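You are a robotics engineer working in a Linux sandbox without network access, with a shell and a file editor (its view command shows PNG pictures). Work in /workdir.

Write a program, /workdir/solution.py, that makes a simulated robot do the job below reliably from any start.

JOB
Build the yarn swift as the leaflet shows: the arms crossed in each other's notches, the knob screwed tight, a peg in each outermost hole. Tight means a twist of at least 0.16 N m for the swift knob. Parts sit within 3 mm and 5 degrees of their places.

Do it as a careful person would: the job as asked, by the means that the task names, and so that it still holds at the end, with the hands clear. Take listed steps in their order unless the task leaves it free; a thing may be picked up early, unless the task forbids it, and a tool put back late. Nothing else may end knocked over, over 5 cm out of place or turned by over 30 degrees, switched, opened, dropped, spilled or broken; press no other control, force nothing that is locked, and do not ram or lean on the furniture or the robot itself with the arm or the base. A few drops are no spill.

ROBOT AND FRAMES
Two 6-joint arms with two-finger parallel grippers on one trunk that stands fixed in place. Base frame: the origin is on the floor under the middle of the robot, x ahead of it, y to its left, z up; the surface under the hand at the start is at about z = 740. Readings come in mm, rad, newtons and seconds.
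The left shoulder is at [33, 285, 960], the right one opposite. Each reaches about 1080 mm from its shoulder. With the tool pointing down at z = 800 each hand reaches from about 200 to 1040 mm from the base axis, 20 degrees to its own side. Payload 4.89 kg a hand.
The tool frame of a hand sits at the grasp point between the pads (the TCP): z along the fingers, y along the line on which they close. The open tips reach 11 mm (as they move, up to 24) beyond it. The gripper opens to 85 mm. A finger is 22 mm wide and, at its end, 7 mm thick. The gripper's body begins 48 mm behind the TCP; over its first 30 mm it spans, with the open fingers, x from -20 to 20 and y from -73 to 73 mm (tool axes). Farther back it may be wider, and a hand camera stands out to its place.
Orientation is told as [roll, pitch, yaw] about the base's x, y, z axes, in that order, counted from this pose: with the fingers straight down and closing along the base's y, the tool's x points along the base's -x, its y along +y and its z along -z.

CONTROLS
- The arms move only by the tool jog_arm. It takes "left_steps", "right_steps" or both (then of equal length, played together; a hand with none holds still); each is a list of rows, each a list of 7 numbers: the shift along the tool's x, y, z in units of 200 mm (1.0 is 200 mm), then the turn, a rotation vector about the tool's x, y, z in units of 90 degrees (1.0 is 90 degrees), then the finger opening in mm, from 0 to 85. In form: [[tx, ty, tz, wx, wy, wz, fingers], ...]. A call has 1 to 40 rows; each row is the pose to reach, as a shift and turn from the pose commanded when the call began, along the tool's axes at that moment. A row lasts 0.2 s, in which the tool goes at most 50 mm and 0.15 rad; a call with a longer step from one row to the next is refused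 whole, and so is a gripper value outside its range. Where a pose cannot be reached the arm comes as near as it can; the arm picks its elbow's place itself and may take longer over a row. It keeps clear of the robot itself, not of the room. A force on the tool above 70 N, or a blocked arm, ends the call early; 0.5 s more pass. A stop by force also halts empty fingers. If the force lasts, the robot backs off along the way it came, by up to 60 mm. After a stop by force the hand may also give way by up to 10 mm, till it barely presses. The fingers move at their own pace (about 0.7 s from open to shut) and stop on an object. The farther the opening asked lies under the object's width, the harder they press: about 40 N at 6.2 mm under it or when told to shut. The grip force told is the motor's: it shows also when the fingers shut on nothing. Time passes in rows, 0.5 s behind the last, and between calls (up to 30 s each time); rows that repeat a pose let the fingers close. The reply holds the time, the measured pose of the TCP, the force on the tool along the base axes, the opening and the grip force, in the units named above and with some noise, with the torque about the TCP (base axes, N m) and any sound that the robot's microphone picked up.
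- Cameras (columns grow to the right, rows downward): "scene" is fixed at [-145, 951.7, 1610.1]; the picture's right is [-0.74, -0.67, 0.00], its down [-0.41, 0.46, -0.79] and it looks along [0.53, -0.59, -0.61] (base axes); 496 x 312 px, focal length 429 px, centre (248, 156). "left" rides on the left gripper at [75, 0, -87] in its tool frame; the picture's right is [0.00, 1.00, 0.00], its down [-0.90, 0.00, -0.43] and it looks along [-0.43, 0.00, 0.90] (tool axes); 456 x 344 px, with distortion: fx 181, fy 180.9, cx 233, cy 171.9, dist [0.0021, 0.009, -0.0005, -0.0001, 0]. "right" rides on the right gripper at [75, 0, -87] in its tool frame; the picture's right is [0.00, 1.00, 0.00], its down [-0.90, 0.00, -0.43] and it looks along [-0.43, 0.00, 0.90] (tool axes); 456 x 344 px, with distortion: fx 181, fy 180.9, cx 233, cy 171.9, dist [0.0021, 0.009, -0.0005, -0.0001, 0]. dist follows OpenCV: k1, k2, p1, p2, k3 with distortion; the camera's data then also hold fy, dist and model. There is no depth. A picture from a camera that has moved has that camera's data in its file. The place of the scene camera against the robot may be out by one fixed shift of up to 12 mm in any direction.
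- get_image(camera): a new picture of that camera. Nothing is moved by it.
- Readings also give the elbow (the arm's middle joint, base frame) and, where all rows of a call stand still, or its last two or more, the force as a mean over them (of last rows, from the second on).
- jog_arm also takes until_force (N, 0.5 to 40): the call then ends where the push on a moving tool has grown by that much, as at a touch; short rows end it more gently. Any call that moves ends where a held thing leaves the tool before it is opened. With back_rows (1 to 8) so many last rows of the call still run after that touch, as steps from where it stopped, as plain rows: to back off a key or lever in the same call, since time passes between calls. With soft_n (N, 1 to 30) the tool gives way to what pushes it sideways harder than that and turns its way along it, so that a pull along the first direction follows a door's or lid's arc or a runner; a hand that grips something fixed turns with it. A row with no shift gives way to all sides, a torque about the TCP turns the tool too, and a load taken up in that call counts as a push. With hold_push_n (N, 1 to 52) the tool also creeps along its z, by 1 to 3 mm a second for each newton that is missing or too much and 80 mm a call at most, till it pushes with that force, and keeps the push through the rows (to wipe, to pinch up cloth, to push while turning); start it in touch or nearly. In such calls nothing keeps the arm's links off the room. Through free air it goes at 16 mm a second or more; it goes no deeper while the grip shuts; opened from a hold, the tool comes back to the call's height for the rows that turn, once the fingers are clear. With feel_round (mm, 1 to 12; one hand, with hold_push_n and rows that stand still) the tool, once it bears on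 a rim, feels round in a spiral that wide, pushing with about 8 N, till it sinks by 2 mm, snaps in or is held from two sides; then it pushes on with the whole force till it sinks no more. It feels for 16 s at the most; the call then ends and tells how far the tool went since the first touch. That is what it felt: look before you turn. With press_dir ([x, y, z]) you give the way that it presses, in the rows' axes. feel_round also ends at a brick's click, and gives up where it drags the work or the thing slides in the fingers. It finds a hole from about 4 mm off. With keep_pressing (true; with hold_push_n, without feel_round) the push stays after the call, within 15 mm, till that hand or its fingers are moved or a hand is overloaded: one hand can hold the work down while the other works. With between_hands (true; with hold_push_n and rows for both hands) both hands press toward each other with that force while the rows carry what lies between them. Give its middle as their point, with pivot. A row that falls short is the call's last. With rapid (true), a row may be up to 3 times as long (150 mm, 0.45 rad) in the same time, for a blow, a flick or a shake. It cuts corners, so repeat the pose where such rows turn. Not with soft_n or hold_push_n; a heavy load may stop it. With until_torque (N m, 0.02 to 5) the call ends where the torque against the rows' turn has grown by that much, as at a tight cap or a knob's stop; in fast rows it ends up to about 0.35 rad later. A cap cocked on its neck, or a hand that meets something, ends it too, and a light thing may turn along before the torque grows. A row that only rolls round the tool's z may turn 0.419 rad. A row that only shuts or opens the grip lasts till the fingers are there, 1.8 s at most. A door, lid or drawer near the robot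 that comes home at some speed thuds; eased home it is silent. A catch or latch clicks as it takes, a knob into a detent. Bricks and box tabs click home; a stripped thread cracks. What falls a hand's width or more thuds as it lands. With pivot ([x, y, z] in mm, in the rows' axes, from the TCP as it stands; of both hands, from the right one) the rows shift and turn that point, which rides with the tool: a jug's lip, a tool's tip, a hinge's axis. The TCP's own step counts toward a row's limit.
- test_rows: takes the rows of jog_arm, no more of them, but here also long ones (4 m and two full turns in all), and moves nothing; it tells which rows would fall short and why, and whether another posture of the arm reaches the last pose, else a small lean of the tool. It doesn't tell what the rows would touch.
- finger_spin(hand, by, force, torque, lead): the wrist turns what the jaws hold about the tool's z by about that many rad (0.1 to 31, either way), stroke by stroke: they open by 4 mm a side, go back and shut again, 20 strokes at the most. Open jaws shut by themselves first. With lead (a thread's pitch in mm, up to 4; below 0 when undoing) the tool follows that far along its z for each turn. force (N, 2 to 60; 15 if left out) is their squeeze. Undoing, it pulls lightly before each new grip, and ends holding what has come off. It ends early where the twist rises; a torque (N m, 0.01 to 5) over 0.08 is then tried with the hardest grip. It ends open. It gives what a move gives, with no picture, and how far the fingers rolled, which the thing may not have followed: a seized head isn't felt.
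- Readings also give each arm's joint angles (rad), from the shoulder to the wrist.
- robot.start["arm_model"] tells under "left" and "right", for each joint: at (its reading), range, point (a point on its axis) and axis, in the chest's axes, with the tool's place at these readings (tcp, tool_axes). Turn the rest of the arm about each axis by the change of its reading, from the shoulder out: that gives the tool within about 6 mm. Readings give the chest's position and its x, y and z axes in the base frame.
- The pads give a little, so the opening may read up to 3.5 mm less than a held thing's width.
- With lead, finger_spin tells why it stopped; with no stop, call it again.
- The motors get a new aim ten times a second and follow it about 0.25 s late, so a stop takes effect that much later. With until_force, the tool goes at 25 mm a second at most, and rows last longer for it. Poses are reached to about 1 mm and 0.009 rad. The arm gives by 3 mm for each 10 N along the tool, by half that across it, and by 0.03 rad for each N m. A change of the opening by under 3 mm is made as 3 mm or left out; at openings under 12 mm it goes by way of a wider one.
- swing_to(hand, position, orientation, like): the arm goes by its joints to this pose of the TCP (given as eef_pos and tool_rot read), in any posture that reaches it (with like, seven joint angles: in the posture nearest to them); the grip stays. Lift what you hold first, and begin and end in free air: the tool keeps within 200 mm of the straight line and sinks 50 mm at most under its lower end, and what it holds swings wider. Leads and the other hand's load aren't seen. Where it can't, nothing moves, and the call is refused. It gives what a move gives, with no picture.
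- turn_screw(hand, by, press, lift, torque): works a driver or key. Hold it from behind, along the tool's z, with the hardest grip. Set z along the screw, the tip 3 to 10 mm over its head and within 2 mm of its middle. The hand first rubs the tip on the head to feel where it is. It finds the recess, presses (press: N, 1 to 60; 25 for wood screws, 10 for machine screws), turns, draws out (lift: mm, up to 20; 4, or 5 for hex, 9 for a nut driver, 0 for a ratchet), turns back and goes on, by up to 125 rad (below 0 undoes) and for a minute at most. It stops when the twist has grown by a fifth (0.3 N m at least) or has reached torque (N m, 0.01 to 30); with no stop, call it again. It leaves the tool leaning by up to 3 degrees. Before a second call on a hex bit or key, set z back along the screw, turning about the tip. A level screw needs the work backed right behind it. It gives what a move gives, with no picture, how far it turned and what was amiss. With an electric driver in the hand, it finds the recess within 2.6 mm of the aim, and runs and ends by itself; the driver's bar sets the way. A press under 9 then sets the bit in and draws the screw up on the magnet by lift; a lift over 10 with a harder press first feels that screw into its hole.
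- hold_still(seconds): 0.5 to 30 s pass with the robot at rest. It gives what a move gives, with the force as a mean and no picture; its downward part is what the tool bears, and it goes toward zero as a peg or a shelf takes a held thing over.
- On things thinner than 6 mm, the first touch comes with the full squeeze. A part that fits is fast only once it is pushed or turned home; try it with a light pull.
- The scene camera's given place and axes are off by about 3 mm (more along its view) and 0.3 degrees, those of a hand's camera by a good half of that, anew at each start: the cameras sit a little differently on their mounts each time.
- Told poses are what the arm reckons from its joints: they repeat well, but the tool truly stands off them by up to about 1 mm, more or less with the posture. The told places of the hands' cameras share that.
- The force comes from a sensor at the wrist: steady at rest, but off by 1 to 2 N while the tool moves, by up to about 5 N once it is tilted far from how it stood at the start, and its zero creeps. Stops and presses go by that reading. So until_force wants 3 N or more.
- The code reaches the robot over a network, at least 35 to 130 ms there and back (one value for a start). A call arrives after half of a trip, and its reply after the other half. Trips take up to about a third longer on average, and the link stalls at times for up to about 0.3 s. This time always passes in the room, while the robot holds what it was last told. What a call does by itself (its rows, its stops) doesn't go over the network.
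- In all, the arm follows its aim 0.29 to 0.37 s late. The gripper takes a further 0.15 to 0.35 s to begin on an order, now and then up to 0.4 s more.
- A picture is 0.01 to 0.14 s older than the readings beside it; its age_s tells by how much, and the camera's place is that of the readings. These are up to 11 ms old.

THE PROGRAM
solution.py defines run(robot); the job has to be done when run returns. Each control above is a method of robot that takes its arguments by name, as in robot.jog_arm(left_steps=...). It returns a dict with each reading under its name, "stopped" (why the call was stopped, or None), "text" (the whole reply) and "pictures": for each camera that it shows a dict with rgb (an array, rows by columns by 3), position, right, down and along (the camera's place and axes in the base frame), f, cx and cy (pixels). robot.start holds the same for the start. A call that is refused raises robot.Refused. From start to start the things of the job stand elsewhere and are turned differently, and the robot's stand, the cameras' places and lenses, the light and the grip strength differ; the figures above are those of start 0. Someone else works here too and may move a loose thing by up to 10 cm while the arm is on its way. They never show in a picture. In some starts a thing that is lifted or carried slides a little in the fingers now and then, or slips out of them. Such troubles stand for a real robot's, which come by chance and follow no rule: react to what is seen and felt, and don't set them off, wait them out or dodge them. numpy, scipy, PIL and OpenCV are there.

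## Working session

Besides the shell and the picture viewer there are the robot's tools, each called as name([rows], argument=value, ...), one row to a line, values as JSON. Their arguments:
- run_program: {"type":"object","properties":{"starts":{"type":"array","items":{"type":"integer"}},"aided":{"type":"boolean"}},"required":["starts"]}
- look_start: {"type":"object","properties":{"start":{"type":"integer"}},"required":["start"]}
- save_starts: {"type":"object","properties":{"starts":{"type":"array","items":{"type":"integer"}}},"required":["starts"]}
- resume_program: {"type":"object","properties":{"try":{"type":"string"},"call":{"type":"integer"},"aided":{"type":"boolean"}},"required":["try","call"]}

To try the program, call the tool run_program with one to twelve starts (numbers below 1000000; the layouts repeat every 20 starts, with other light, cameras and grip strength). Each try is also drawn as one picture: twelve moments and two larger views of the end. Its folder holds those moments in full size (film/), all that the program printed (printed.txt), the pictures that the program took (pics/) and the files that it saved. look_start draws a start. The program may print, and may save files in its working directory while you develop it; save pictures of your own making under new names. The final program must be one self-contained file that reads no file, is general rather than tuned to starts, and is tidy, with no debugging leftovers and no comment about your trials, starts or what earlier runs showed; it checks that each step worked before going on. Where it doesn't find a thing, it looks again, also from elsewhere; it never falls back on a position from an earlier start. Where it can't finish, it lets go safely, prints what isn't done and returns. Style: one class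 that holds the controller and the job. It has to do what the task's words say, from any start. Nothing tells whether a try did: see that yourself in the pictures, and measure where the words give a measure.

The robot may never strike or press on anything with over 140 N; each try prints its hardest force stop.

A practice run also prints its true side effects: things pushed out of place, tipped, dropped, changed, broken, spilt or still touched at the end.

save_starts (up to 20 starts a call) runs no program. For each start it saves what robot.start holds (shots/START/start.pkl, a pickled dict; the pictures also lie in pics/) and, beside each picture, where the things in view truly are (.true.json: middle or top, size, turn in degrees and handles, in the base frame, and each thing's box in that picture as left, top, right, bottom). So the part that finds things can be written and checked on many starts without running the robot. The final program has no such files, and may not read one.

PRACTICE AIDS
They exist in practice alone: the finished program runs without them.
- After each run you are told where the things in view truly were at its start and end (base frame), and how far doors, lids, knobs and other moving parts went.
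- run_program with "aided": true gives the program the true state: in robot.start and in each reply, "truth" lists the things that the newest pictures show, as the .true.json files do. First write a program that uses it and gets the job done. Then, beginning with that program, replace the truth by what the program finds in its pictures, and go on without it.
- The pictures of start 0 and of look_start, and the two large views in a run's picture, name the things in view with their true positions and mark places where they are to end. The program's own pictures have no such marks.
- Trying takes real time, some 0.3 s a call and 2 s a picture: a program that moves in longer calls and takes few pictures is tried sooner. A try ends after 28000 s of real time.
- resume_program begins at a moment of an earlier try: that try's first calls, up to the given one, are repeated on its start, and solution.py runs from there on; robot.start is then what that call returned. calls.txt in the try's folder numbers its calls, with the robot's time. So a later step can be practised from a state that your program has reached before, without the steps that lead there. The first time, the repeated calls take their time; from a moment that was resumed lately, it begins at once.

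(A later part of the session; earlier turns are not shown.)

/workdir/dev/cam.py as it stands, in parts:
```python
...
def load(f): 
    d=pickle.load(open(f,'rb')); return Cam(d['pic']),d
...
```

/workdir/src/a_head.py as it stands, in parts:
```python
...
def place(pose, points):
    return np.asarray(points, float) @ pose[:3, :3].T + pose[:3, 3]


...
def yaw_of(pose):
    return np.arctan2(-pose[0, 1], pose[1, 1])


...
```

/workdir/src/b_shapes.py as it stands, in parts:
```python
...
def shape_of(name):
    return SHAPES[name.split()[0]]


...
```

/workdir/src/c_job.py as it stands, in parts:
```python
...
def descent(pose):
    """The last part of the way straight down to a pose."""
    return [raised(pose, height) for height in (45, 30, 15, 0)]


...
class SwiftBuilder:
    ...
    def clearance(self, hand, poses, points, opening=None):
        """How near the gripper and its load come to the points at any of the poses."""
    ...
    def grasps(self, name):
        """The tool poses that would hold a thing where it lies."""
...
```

```bash
cd /workdir; cut -c1-260 runs/022_start83/log.txt | head -70; cat dev/t_show.py
```

```text
-- foot t 0.0 call 0
v1rc4 v2lc6 v3rc8 v4lc10 v5lc16 foot measured [620.5 184.7 740. ] 1.0
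v6lc19 foot measured [620.6 184.4 740. ] 1.0
v7lc22 v8lc26 v9lc30 plan [620. 185.] [500. 155.] 10.0 85.0
v10lc36 foot measured [620.  184.4 740. ] 1.0
v11lc39 foot measured [620.1 184.6 740. ] 1.0
  !! 46 jog_arm t 53.1 ['stopped in row 8 (left hand): the held thing left the tool; the commanded pose is now the measured one']
SETBACK foot the foot is not in the fingers
-- foot t 53.1 call 46
v12lc50 v13lc54 foot searched near [514. 149. 740.] 0.98
v14lc58 v15lc62 v16lc66 foot identified [576.1 129.3 740. ] [-0.  0.  1.] 0.06
foot searched near [466. 131. 740.] 0.19
v17lc70 v18rc72 v19rc74 v20lc76 v21rc78 v22lc80 foot searched table [600. 135. 740.] 0.94
v23lc86 v24lc90 v25lc94 foot identified [603.4 136.1 740. ] [-0. -0.  1.] 1.0
plan [603. 136.] [513. 146.] 5.0 79.7
v26lc98 foot measured [603.6 136.2 740. ] 1.0
v27lc101 foot measured [603.5 136.  740. ] 1.0
v28lc115 foot measured [513.2 146.1 740. ] 1.0
v29lc118 foot measured [513.3 146.2 740. ] 1.0
v30rc124 foot measured [510.1 144.8 740. ] 1.0
v31rc127 foot measured [510.2 145.  740. ] 1.0
v32rc130 v33rc134 v34rc138 plan [513. 146.] [513. 146.] 5.0 35.9
-- bush t 153.8 call 140
v35rc145 bush measured [ 763.2 -268.3  737.3] 0.78
v36rc149 bush measured [ 762.4 -267.3  739.9] 0.89
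  !! 156 jog_arm t 173.9 ['heard: thud', 'stopped in row 7 (right hand): the held thing left the tool; the commanded pose is now the measured one']
SETBACK bush the bush is not in the fingers
-- bush t 173.9 call 156
v37rc160 v38rc164 bush searched near [ 735. -216.  740.] 0.99
v39rc168 v40rc172 v41rc176 bush identified [ 734.9 -216.6  740.2] [-0.  0.  1.] 0.76
v42rc181 bush measured [ 735.  -216.5  738.5] 0.77
v43rc184 bush measured [ 734.6 -216.2  739.9] 0.87
v44rc192 bush in hand [ 0.2  0.3 -0.5] 0.82 [ 0.4  0.3 -0.6] [-0.9  0.2] 0.82
foot seen [513.  146.1] 1.0
correction [ 0.2 -0.5 -0.4]
short 0.2 [-0.1, -0.3, 4.7] False
v45rc199 foot seen [512.9 146.4] 1.0
bush sits [-0.5 -0.4  1.5] 0.5 0.76
-- lower t 223.9 call 199
plan [513. 146.] [513. 146.] 5.0 35.6
v46lc206 lower measured [664.7 380.7 739.8] 0.98
v47lc209 lower measured [665.1 381.2 740.3] 0.99
  !! 213 jog_arm t 243.7 ['stopped in row 4 (left hand): the held thing left the tool; the commanded pose is now the measured one']
SETBACK lower the lower is not in the fingers
-- lower t 243.7 call 213
v48lc217 v49lc221 lower searched near [668. 381. 740.] 0.96
v50lc225 v51lc229 v52lc233 lower identified [664.6 381.2 740. ] [-0.  0.  1.] 0.86
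plan [513. 146.] [513. 146.] 5.0 35.6
v53lc238 lower measured [664.8 381.  740.1] 0.99
v54lc241 lower measured [664.7 381.4 740.2] 0.99
  DROP lower 7 12
SETBACK lower the lower is not in the fingers
-- lower t 290.6 call 248
v55lc251 foot seen [513.2 146.5] 1.0
lower sits [-0.3 -0.1 -0.1] 0.0 0.05
v56lc255 foot seen [513.2 146.2] 1.0
lower sits [-0.3  0.4 -1.2] 0.4 0.09
v57lc259 v58lc263 lower searched near [555. 248. 740.] 0.98
v59lc267 v60lc271 v61lc275 lower identified [554.3 248.8 740. ] [-0. -0.  1.] 0.85
plan [513. 146.] [513. 146.] 5.0 36.0
v62lc280 lower measured [554.3 248.8 739.9] 0.99
v63lc283 lower measured [554.4 248.7 740.2] 0.98
v64lc291 lower in hand [-0.   0.3 -0.3] 0.85 [-0.1  0.3 -0.3] [-0.4 -0. ] 0.87
foot seen [513.1 146.3] 1.0
correction [-0.4 -0.2 -0.4]
short 0.1 [-1.0, 0.3, 3.0] False
v65lc298 foot seen [513.  146.2] 1.0
lower sits [-0.1  0.1  0.1] 0.1 0.94
-- upper t 351.1 call 298
v66lc303 upper measured [587.7 501.6 739.7] 1.0
import sys; exec(open('/workdir/dev/tv.py').read())
ims=[]
for a in sys.argv[1:]:
    r,n=a.split(':'); v=loadr(glob.glob(f'/workdir/runs/{r}/v{int(n):03d}.pkl')[0]); d=v.d
    items=[(shape_of(k),p) for k,p in d.at.items() if shape_of(k).pieces]
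    if d.load: items.append((shape_of(d.load['name']),d.tool@d.load['pose']))
    S=2; im=cv2.resize(v.raw,None,fx=S,fy=S,interpolation=cv2.INTER_CUBIC)
    for sh,p in items:
        try:
            for q in outline(v,sh,p)[1]: cv2.circle(im,tuple(np.round((q+.5)*S-.5).astype(int).tolist()),1,(255,0,0),-1)
        except Exception as e: pass
    cv2.putText(im,a,(5,18),0,.6,(255,255,0),2); ims.append(im)
    if d.load and d.truth:
        for t in d.truth:
            l=place(inverse(d.tool),t['centre'])
            if np.linalg.norm(l)<60: print(a,t['name'],'in tool',l.round(1),'tilt',t['tilt'],'model',place(d.load['pose'],(0,0,shape_of(d.load['name']).bulk[:,2].max()/2)).round(1))
sheet(ims,2)
```

```bash
cd /workdir; python3 dev/t_show.py 022_start84:30 022_start84:31 022_start89:32 022_start89:33
```

```text
(no output)
```

View /workdir/dev/a.png

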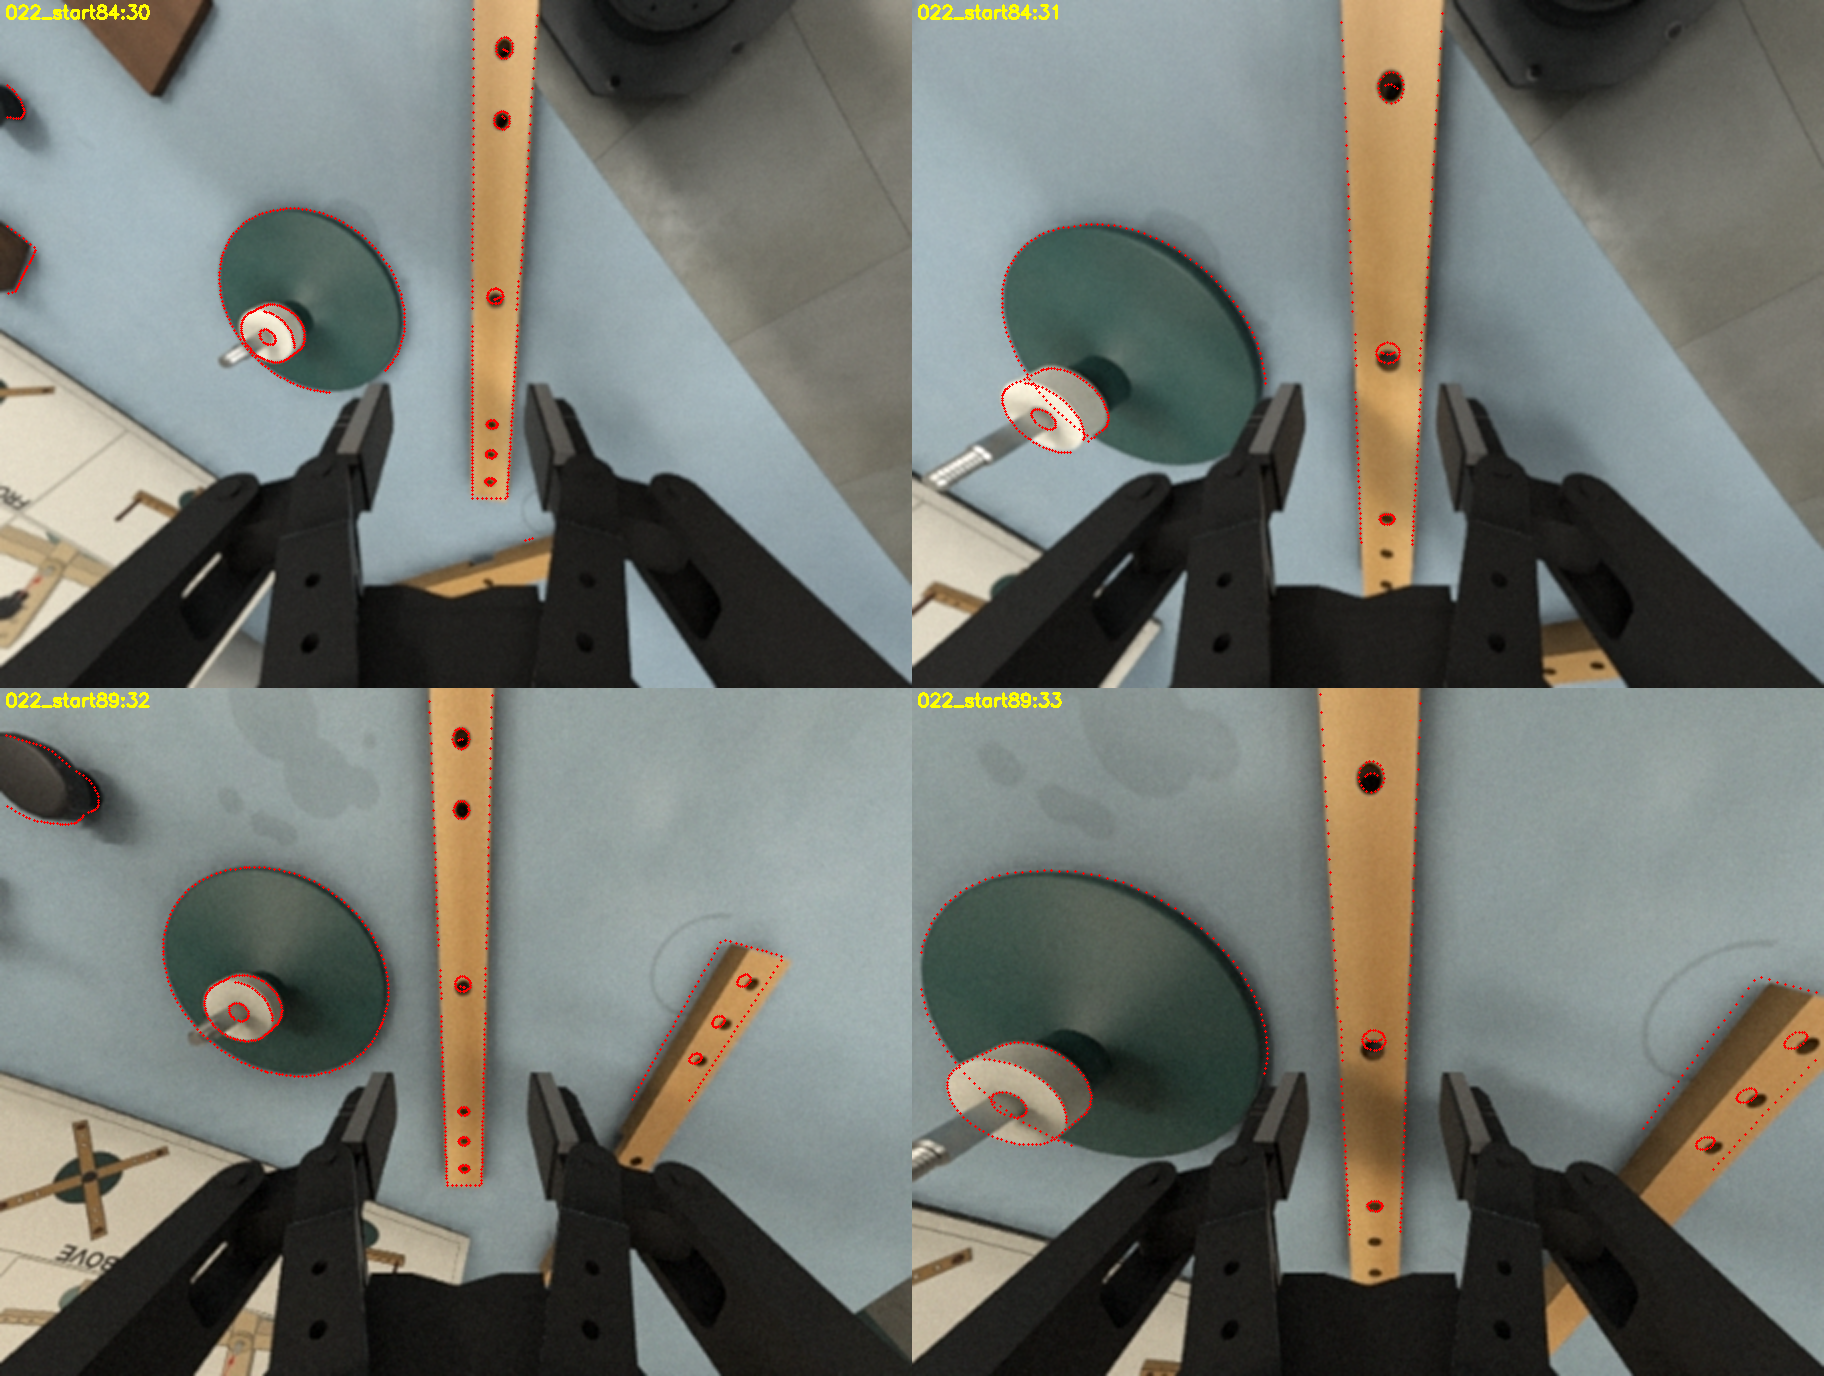

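```bash
cd /workdir; for s in 80 90 98 85; do echo == $s; grep -n -A9 'DROP' runs/022_start$s/log.txt | cut -c1-200 | tail -12; done
```

```text
== 80
25:  DROP lower 9 15
26-SETBACK lower the lower is not in the fingers
27--- lower t 125.3 call 122
28-v28lc125 foot seen [546.8  74.5] 0.94
29-lower sits [-0.  -1.7 -2. ] 0.0 0.12
30-v29lc129 foot seen [547.1  75. ] 0.78
31-lower sits [-0.2  0.2 -1. ] 0.3 0.09
32-v30lc133 v31lc137 lower searched near [524. 162. 740.] 0.96
33-v32lc141 v33lc145 v34lc149 lower identified [520.8 163.1 740. ] [-0.    0.01  1.  ] 0.8
34-plan [547.  75.] [547.  75.] 65.0 0.0
== 90
25:  DROP lower 10 16
26-SETBACK lower the lower is not in the fingers
27--- lower t 121.4 call 121
28-v25lc124 foot seen [597.9  68.2] 0.96
29-lower sits [ 0.3 -1.1 -1.1] 0.0 0.09
30-v26lc128 foot seen [598.   68.6] 0.8
31-lower sits [-0.4  0.2  1.7] 0.4 0.07
32-v27lc132 v28lc136 lower searched near [555. 162. 740.] 0.95
33-v29lc140 v30lc144 v31lc148 lower identified [550.6 160.3 740. ] [-0.  0.  1.] 0.82
34-plan [598.  69.] [598.  69.] 85.0 13.2
== 98
30-foot seen [ 658.1 -108. ] 1.0
--
38:  DROP upper 8 16
39-SETBACK upper the upper is not in the fingers
40--- upper t 194.8 call 157
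41-v32rc163 v33rc167 upper searched near [ 653. -109.  812.] 0.79
42-v34rc171 v35rc175 v36rc179 upper identified [ 657.5 -108.3  797.6] [-0. -0.  1.] 0.92
43-v37lc186 upper measured [ 657.1 -108.2  797.6] 0.93
44-turn cross 0.0 3.0 3.0
45-SETBACK upper there is no room to grasp the upper
46--- upper t 239.8 call 187
47-v38lc191 upper measured [ 656.9 -108.3  797.6] 0.97
== 85
30-foot seen [577.8  29.6] 1.0
--
38:  DROP upper 8 14
39-SETBACK upper the upper is not in the fingers
40--- upper t 174.3 call 153
41-v32lc157 foot seen [578.2  29.5] 0.92
42-lower seen [ 0.2 -0.4 -0.1] -7.6 0.93
43-upper sits [ 0.8 -1.5  2.4] 0.1 0.16
44-v33lc161 foot seen [578.   29.5] 1.0
45-lower seen [0.3 0.1 0. ] -0.1 1.0
46-upper sits [ 1.3  1.  -2.7] 0.7 0.11
47-v34lc165 v35lc169 upper searched near [629. 173. 740.] 0.98
```

```bash
cd /workdir; python3 dev/t_show.py 022_start80:33 022_start90:30 022_start98:35 022_start98:37 022_start85:37 022_start85:39; sed -n 47,60p runs/022_start85/log.txt
```

```text
v34lc165 v35lc169 upper searched near [629. 173. 740.] 0.98
v36lc173 v37lc177 v38lc181 upper identified [629.4 173.3 739.6] [-0. -0.  1.] 0.82
v39lc186 upper measured [629.2 173.1 739.6] 1.0
turn cross 0.0 36.2 36.2
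SETBACK upper there is no room to grasp the upper
-- upper t 209.3 call 187
v40lc191 upper measured [629.6 172.8 739.7] 0.98
turn cross 0.0 35.9 35.9
SETBACK upper there is no room to grasp the upper
-- upper t 210.8 call 192
v41lc196 upper measured [629.6 172.8 739.6] 0.99
turn cross 0.0 36.0 36.0
SETBACK upper there is no room to grasp the upper
-- upper t 212.3 call 197
```

View /workdir/dev/a.png

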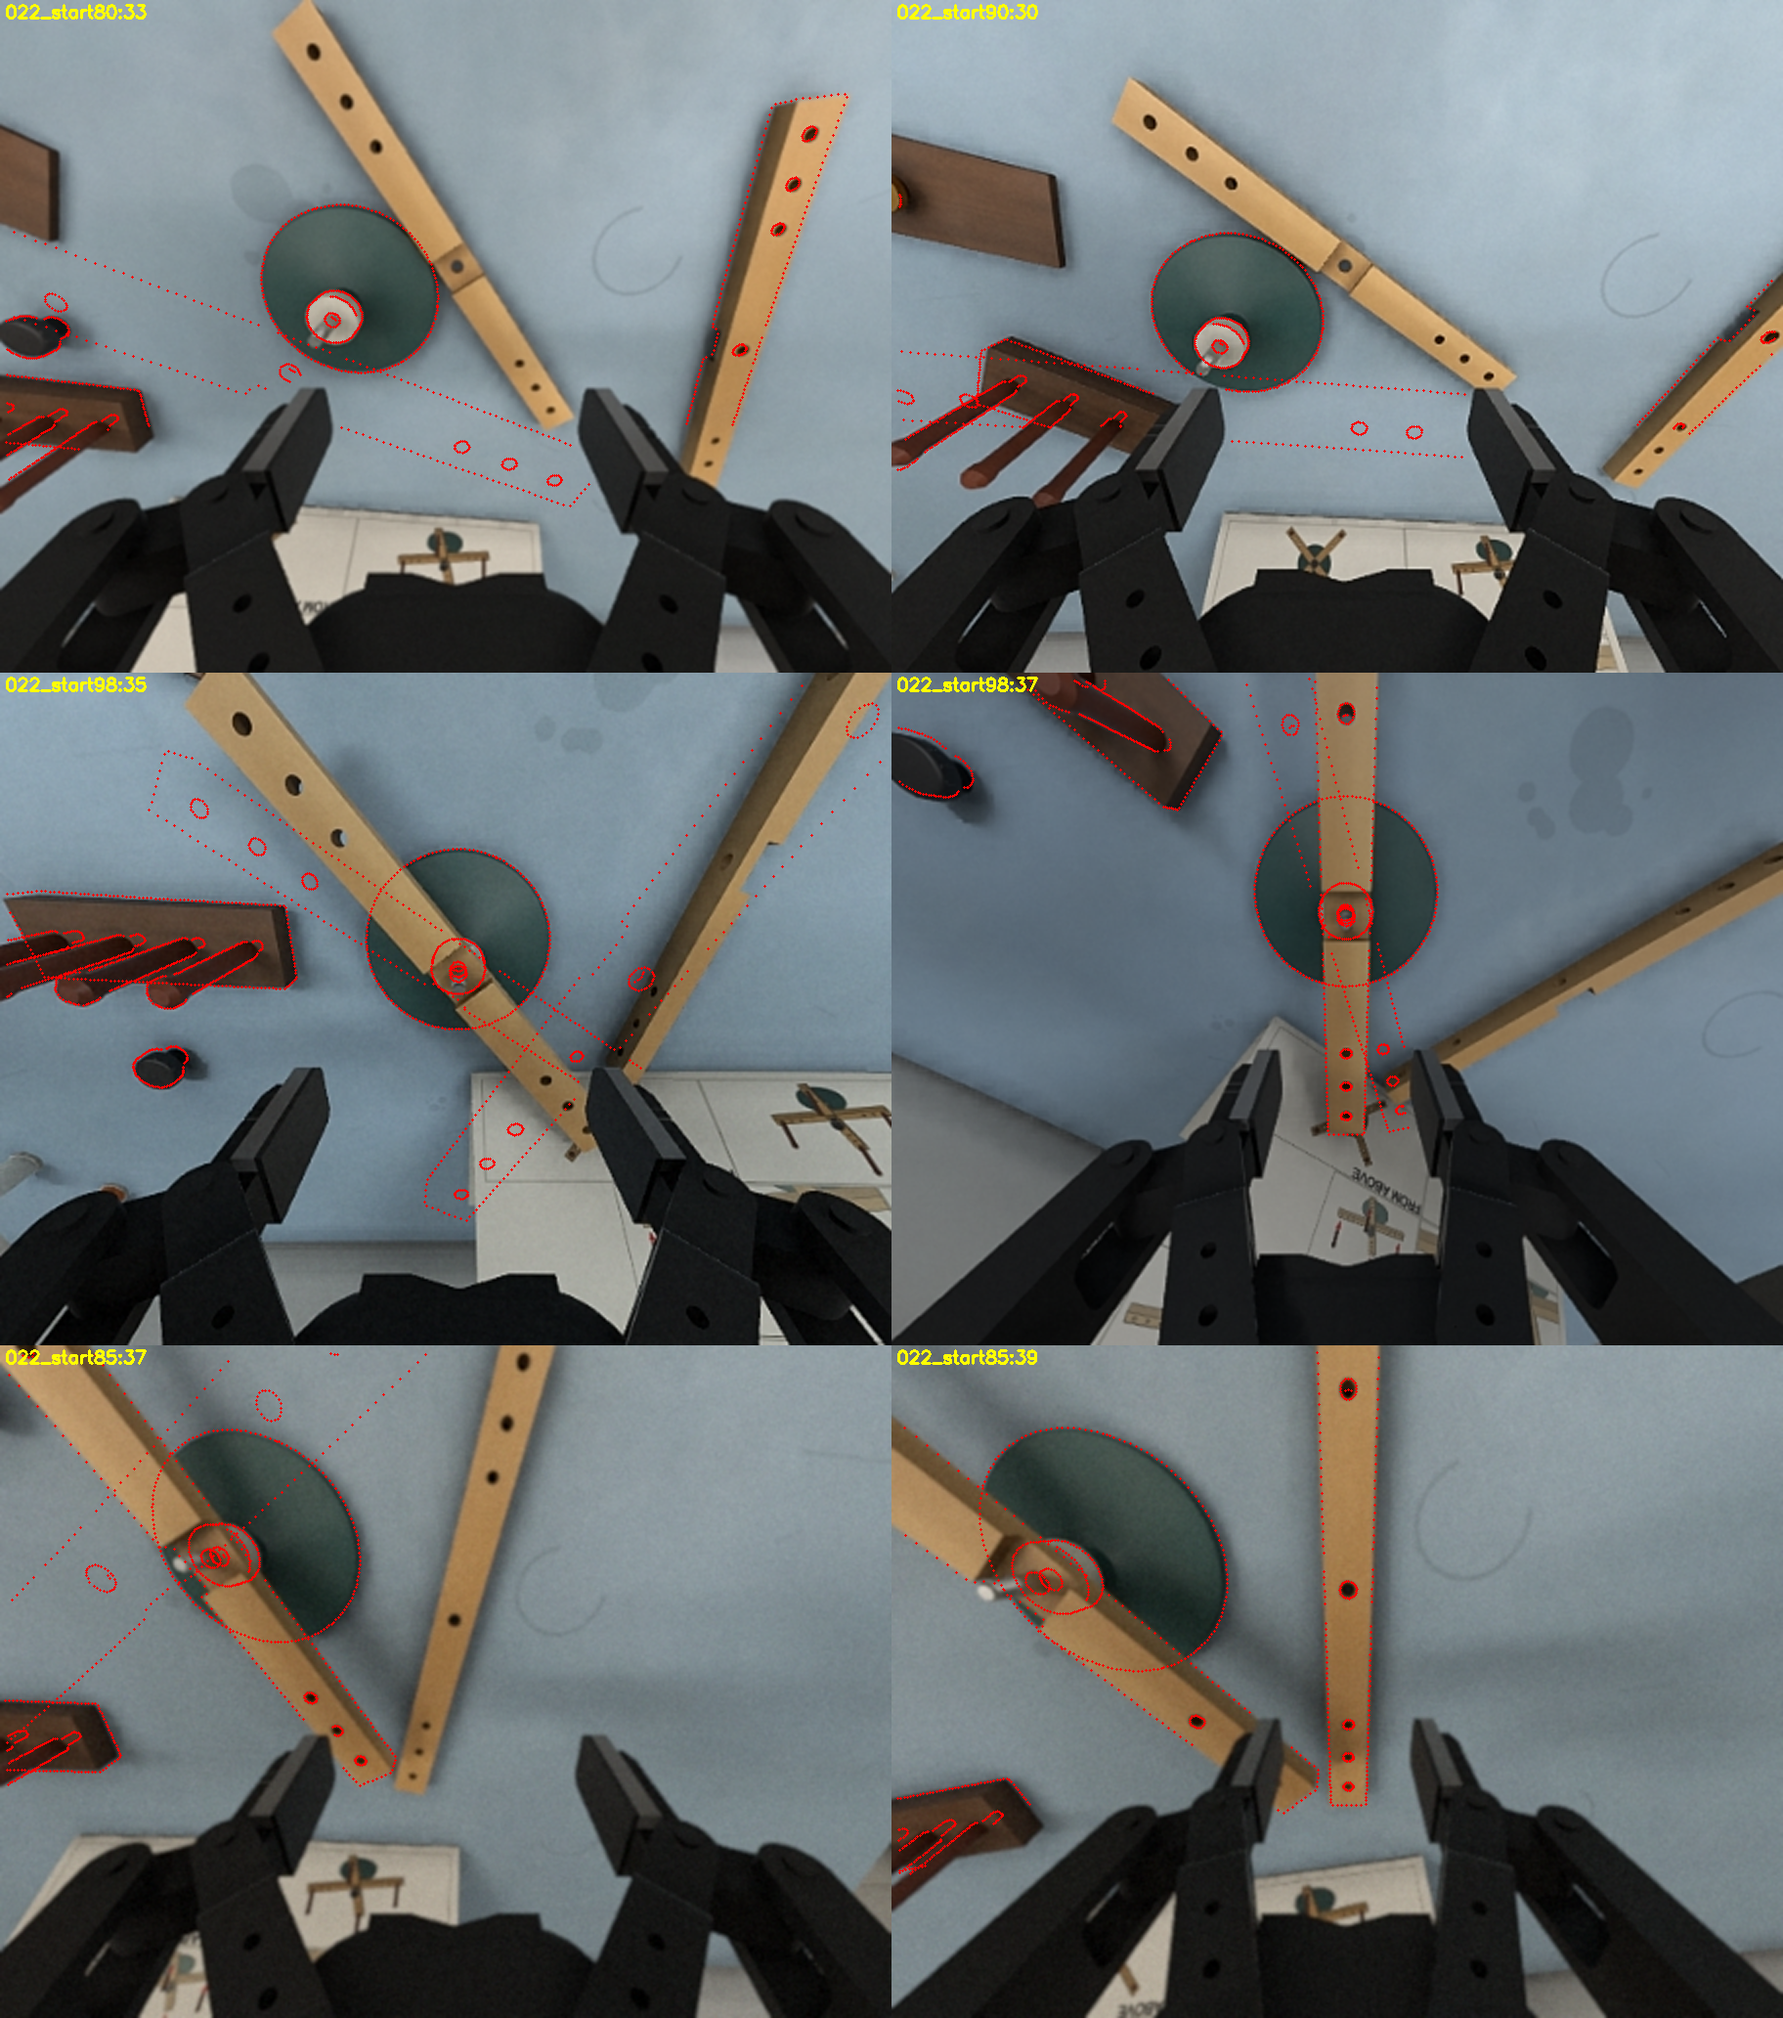

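```bash
cd /workdir; cat dev/tv.py; cat > dev/t_room.py <<'EOF'
import sys; exec(open('/workdir/dev/tv.py').read())
import pickle
st=pickle.load(open(sys.argv[1],'rb')); name=sys.argv[2]
b=SwiftBuilder.__new__(SwiftBuilder); vars(b).update(st)
print(b.at[name][:3,3], np.degrees(yaw_of(b.at[name])), b.astray)
for g in b.grasps(name):
    print(np.round(g[:3,3]), round(np.degrees(yaw_of(g))), {k: round(b.clearance('left', descent(g), place(p, shape_of(k).bulk), 48)) for k,p in b.at.items() if k!=name})
EOF
ls runs/022_start85/s*; python3 dev/t_room.py runs/022_start85/s192_upper.pkl upper
```

```text
import sys,pickle,glob,numpy as np,cv2
exec(open('/workdir/src/a_head.py').read())
import os
if os.path.exists('/workdir/src/b_shapes.py'): exec(open('/workdir/src/b_shapes.py').read())
def toolpose(st,h):
    P=np.eye(4); P[:3,:3]=Rotation.from_euler('xyz',st[h+'_tool_rot']).as_matrix(); P[:3,3]=st[h+'_eef_pos']; return P@DOWN
def loadv(f):
    d=pickle.load(open(f,'rb')); pic=d['pic']; st=d['st']; C=camera_pose(pic)
    h=min(('left','right'),key=lambda h:np.linalg.norm(C[:3,3]-st[h+'_eef_pos']))
    T=toolpose(st,h); v=make_view(pic,T,inverse(T)@C,st[h+'_opening']); v.truth=d['truth']; v.hand=h; v.raw=pic['rgb']; return v
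def overlay(v,items,S=4,box=None,edges=True):
    im=cv2.resize(v.raw,None,fx=S,fy=S,interpolation=cv2.INTER_CUBIC); allp=[]
    for shape,pose in items:
        e=find_edges(v,shape,pose,2); pts,px,n=outline(v,shape,pose); allp.append(px)
        for p,q,w in zip(px,e.pixels,e.weight):
            cv2.circle(im,tuple(np.round((p+.5)*S-.5).astype(int).tolist()),1,(255,0,0),-1)
            if edges and w>.3: cv2.circle(im,tuple(np.round((q+.5)*S-.5).astype(int).tolist()),1,(0,255,0),-1)
    if box:
        c=(np.vstack(allp).min(0)+np.vstack(allp).max(0))/2*S if len(np.vstack(allp)) else np.array([900,700])
        im=cv2.getRectSubPix(im,(box,box),(float(round(c[0])),float(round(c[1]))))
    return im
def sheet(ims,cols,f='/workdir/dev/a.png'):
    ims=list(ims)
    while len(ims)%cols: ims.append(ims[0]*0)
    cv2.imwrite(f,np.vstack([np.hstack(ims[i:i+cols]) for i in range(0,len(ims),cols)])[...,::-1])
def loadr(f,mount=None):
    d=pickle.load(open(f,'rb')); pic=dict(d['pic']); pic['rgb']=cv2.imdecode(pic['rgb'],1)
    v=make_view(pic,d['tool'],d['mount'] if mount is None else mount,d['opening']); v.truth=d['truth']; v.hand=d['hand']; v.raw=pic['rgb']; v.d=Record(**d); return v
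def loadp(f,told,mount):
    d=pickle.load(open(f,'rb')); pic=d['pic']; st=d['st']; C=camera_pose(pic)
    h=min(('left','right'),key=lambda h:np.linalg.norm(C[:3,3]-st[h+'_eef_pos']))
    v=make_view(pic,C@inverse(told),mount,st[h+'_opening']); v.truth=d['truth']; v.hand=h; v.raw=pic['rgb']; return v
runs/022_start85/s000_foot.pkl
runs/022_start85/s054_bush.pkl
runs/022_start85/s078_lower.pkl
runs/022_start85/s095_lower.pkl
runs/022_start85/s138_upper.pkl
runs/022_start85/s153_upper.pkl
runs/022_start85/s187_upper.pkl
runs/022_start85/s192_upper.pkl
runs/022_start85/s197_upper.pkl
runs/022_start85/s202_upper.pkl
runs/022_start85/s207_upper.pkl
runs/022_start85/s212_upper.pkl
runs/022_start85/solution.pyTraceback (most recent call last):
  File "/workdir/dev/t_room.py", line 4, in <module>
    b=SwiftBuilder.__new__(SwiftBuilder); vars(b).update(st)
      ^^^^^^^^^^^^
NameError: name 'SwiftBuilder' is not defined
```

```bash
cd /workdir; sed -i "s#^if os.path.exists('/workdir/src/b_shapes.py'): exec(open('/workdir/src/b_shapes.py').read())#exec(open('/workdir/src/b_shapes.py').read()); exec(open('/workdir/src/c_job.py').read())#" dev/tv.py; python3 dev/t_room.py runs/022_start85/s192_upper.pkl upper
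```

```text
[629.49630702 172.78924762 740.        ] 165.0427455175902 set()
[599. 181. 767.] 165 {'leaflet': 100, 'foot': 40, 'block': 100, 'board': 100, 'washer': 100, 'knob': 100, 'peg 0': 100, 'peg 1': 100, 'peg 2': 100, 'peg 3': 100, 'bush': 63, 'lower': 33}
[660. 165. 766.] -15 {'leaflet': 100, 'foot': 42, 'block': 100, 'board': 100, 'washer': 100, 'knob': 100, 'peg 0': 100, 'peg 1': 100, 'peg 2': 100, 'peg 3': 100, 'bush': 67, 'lower': 0}
```

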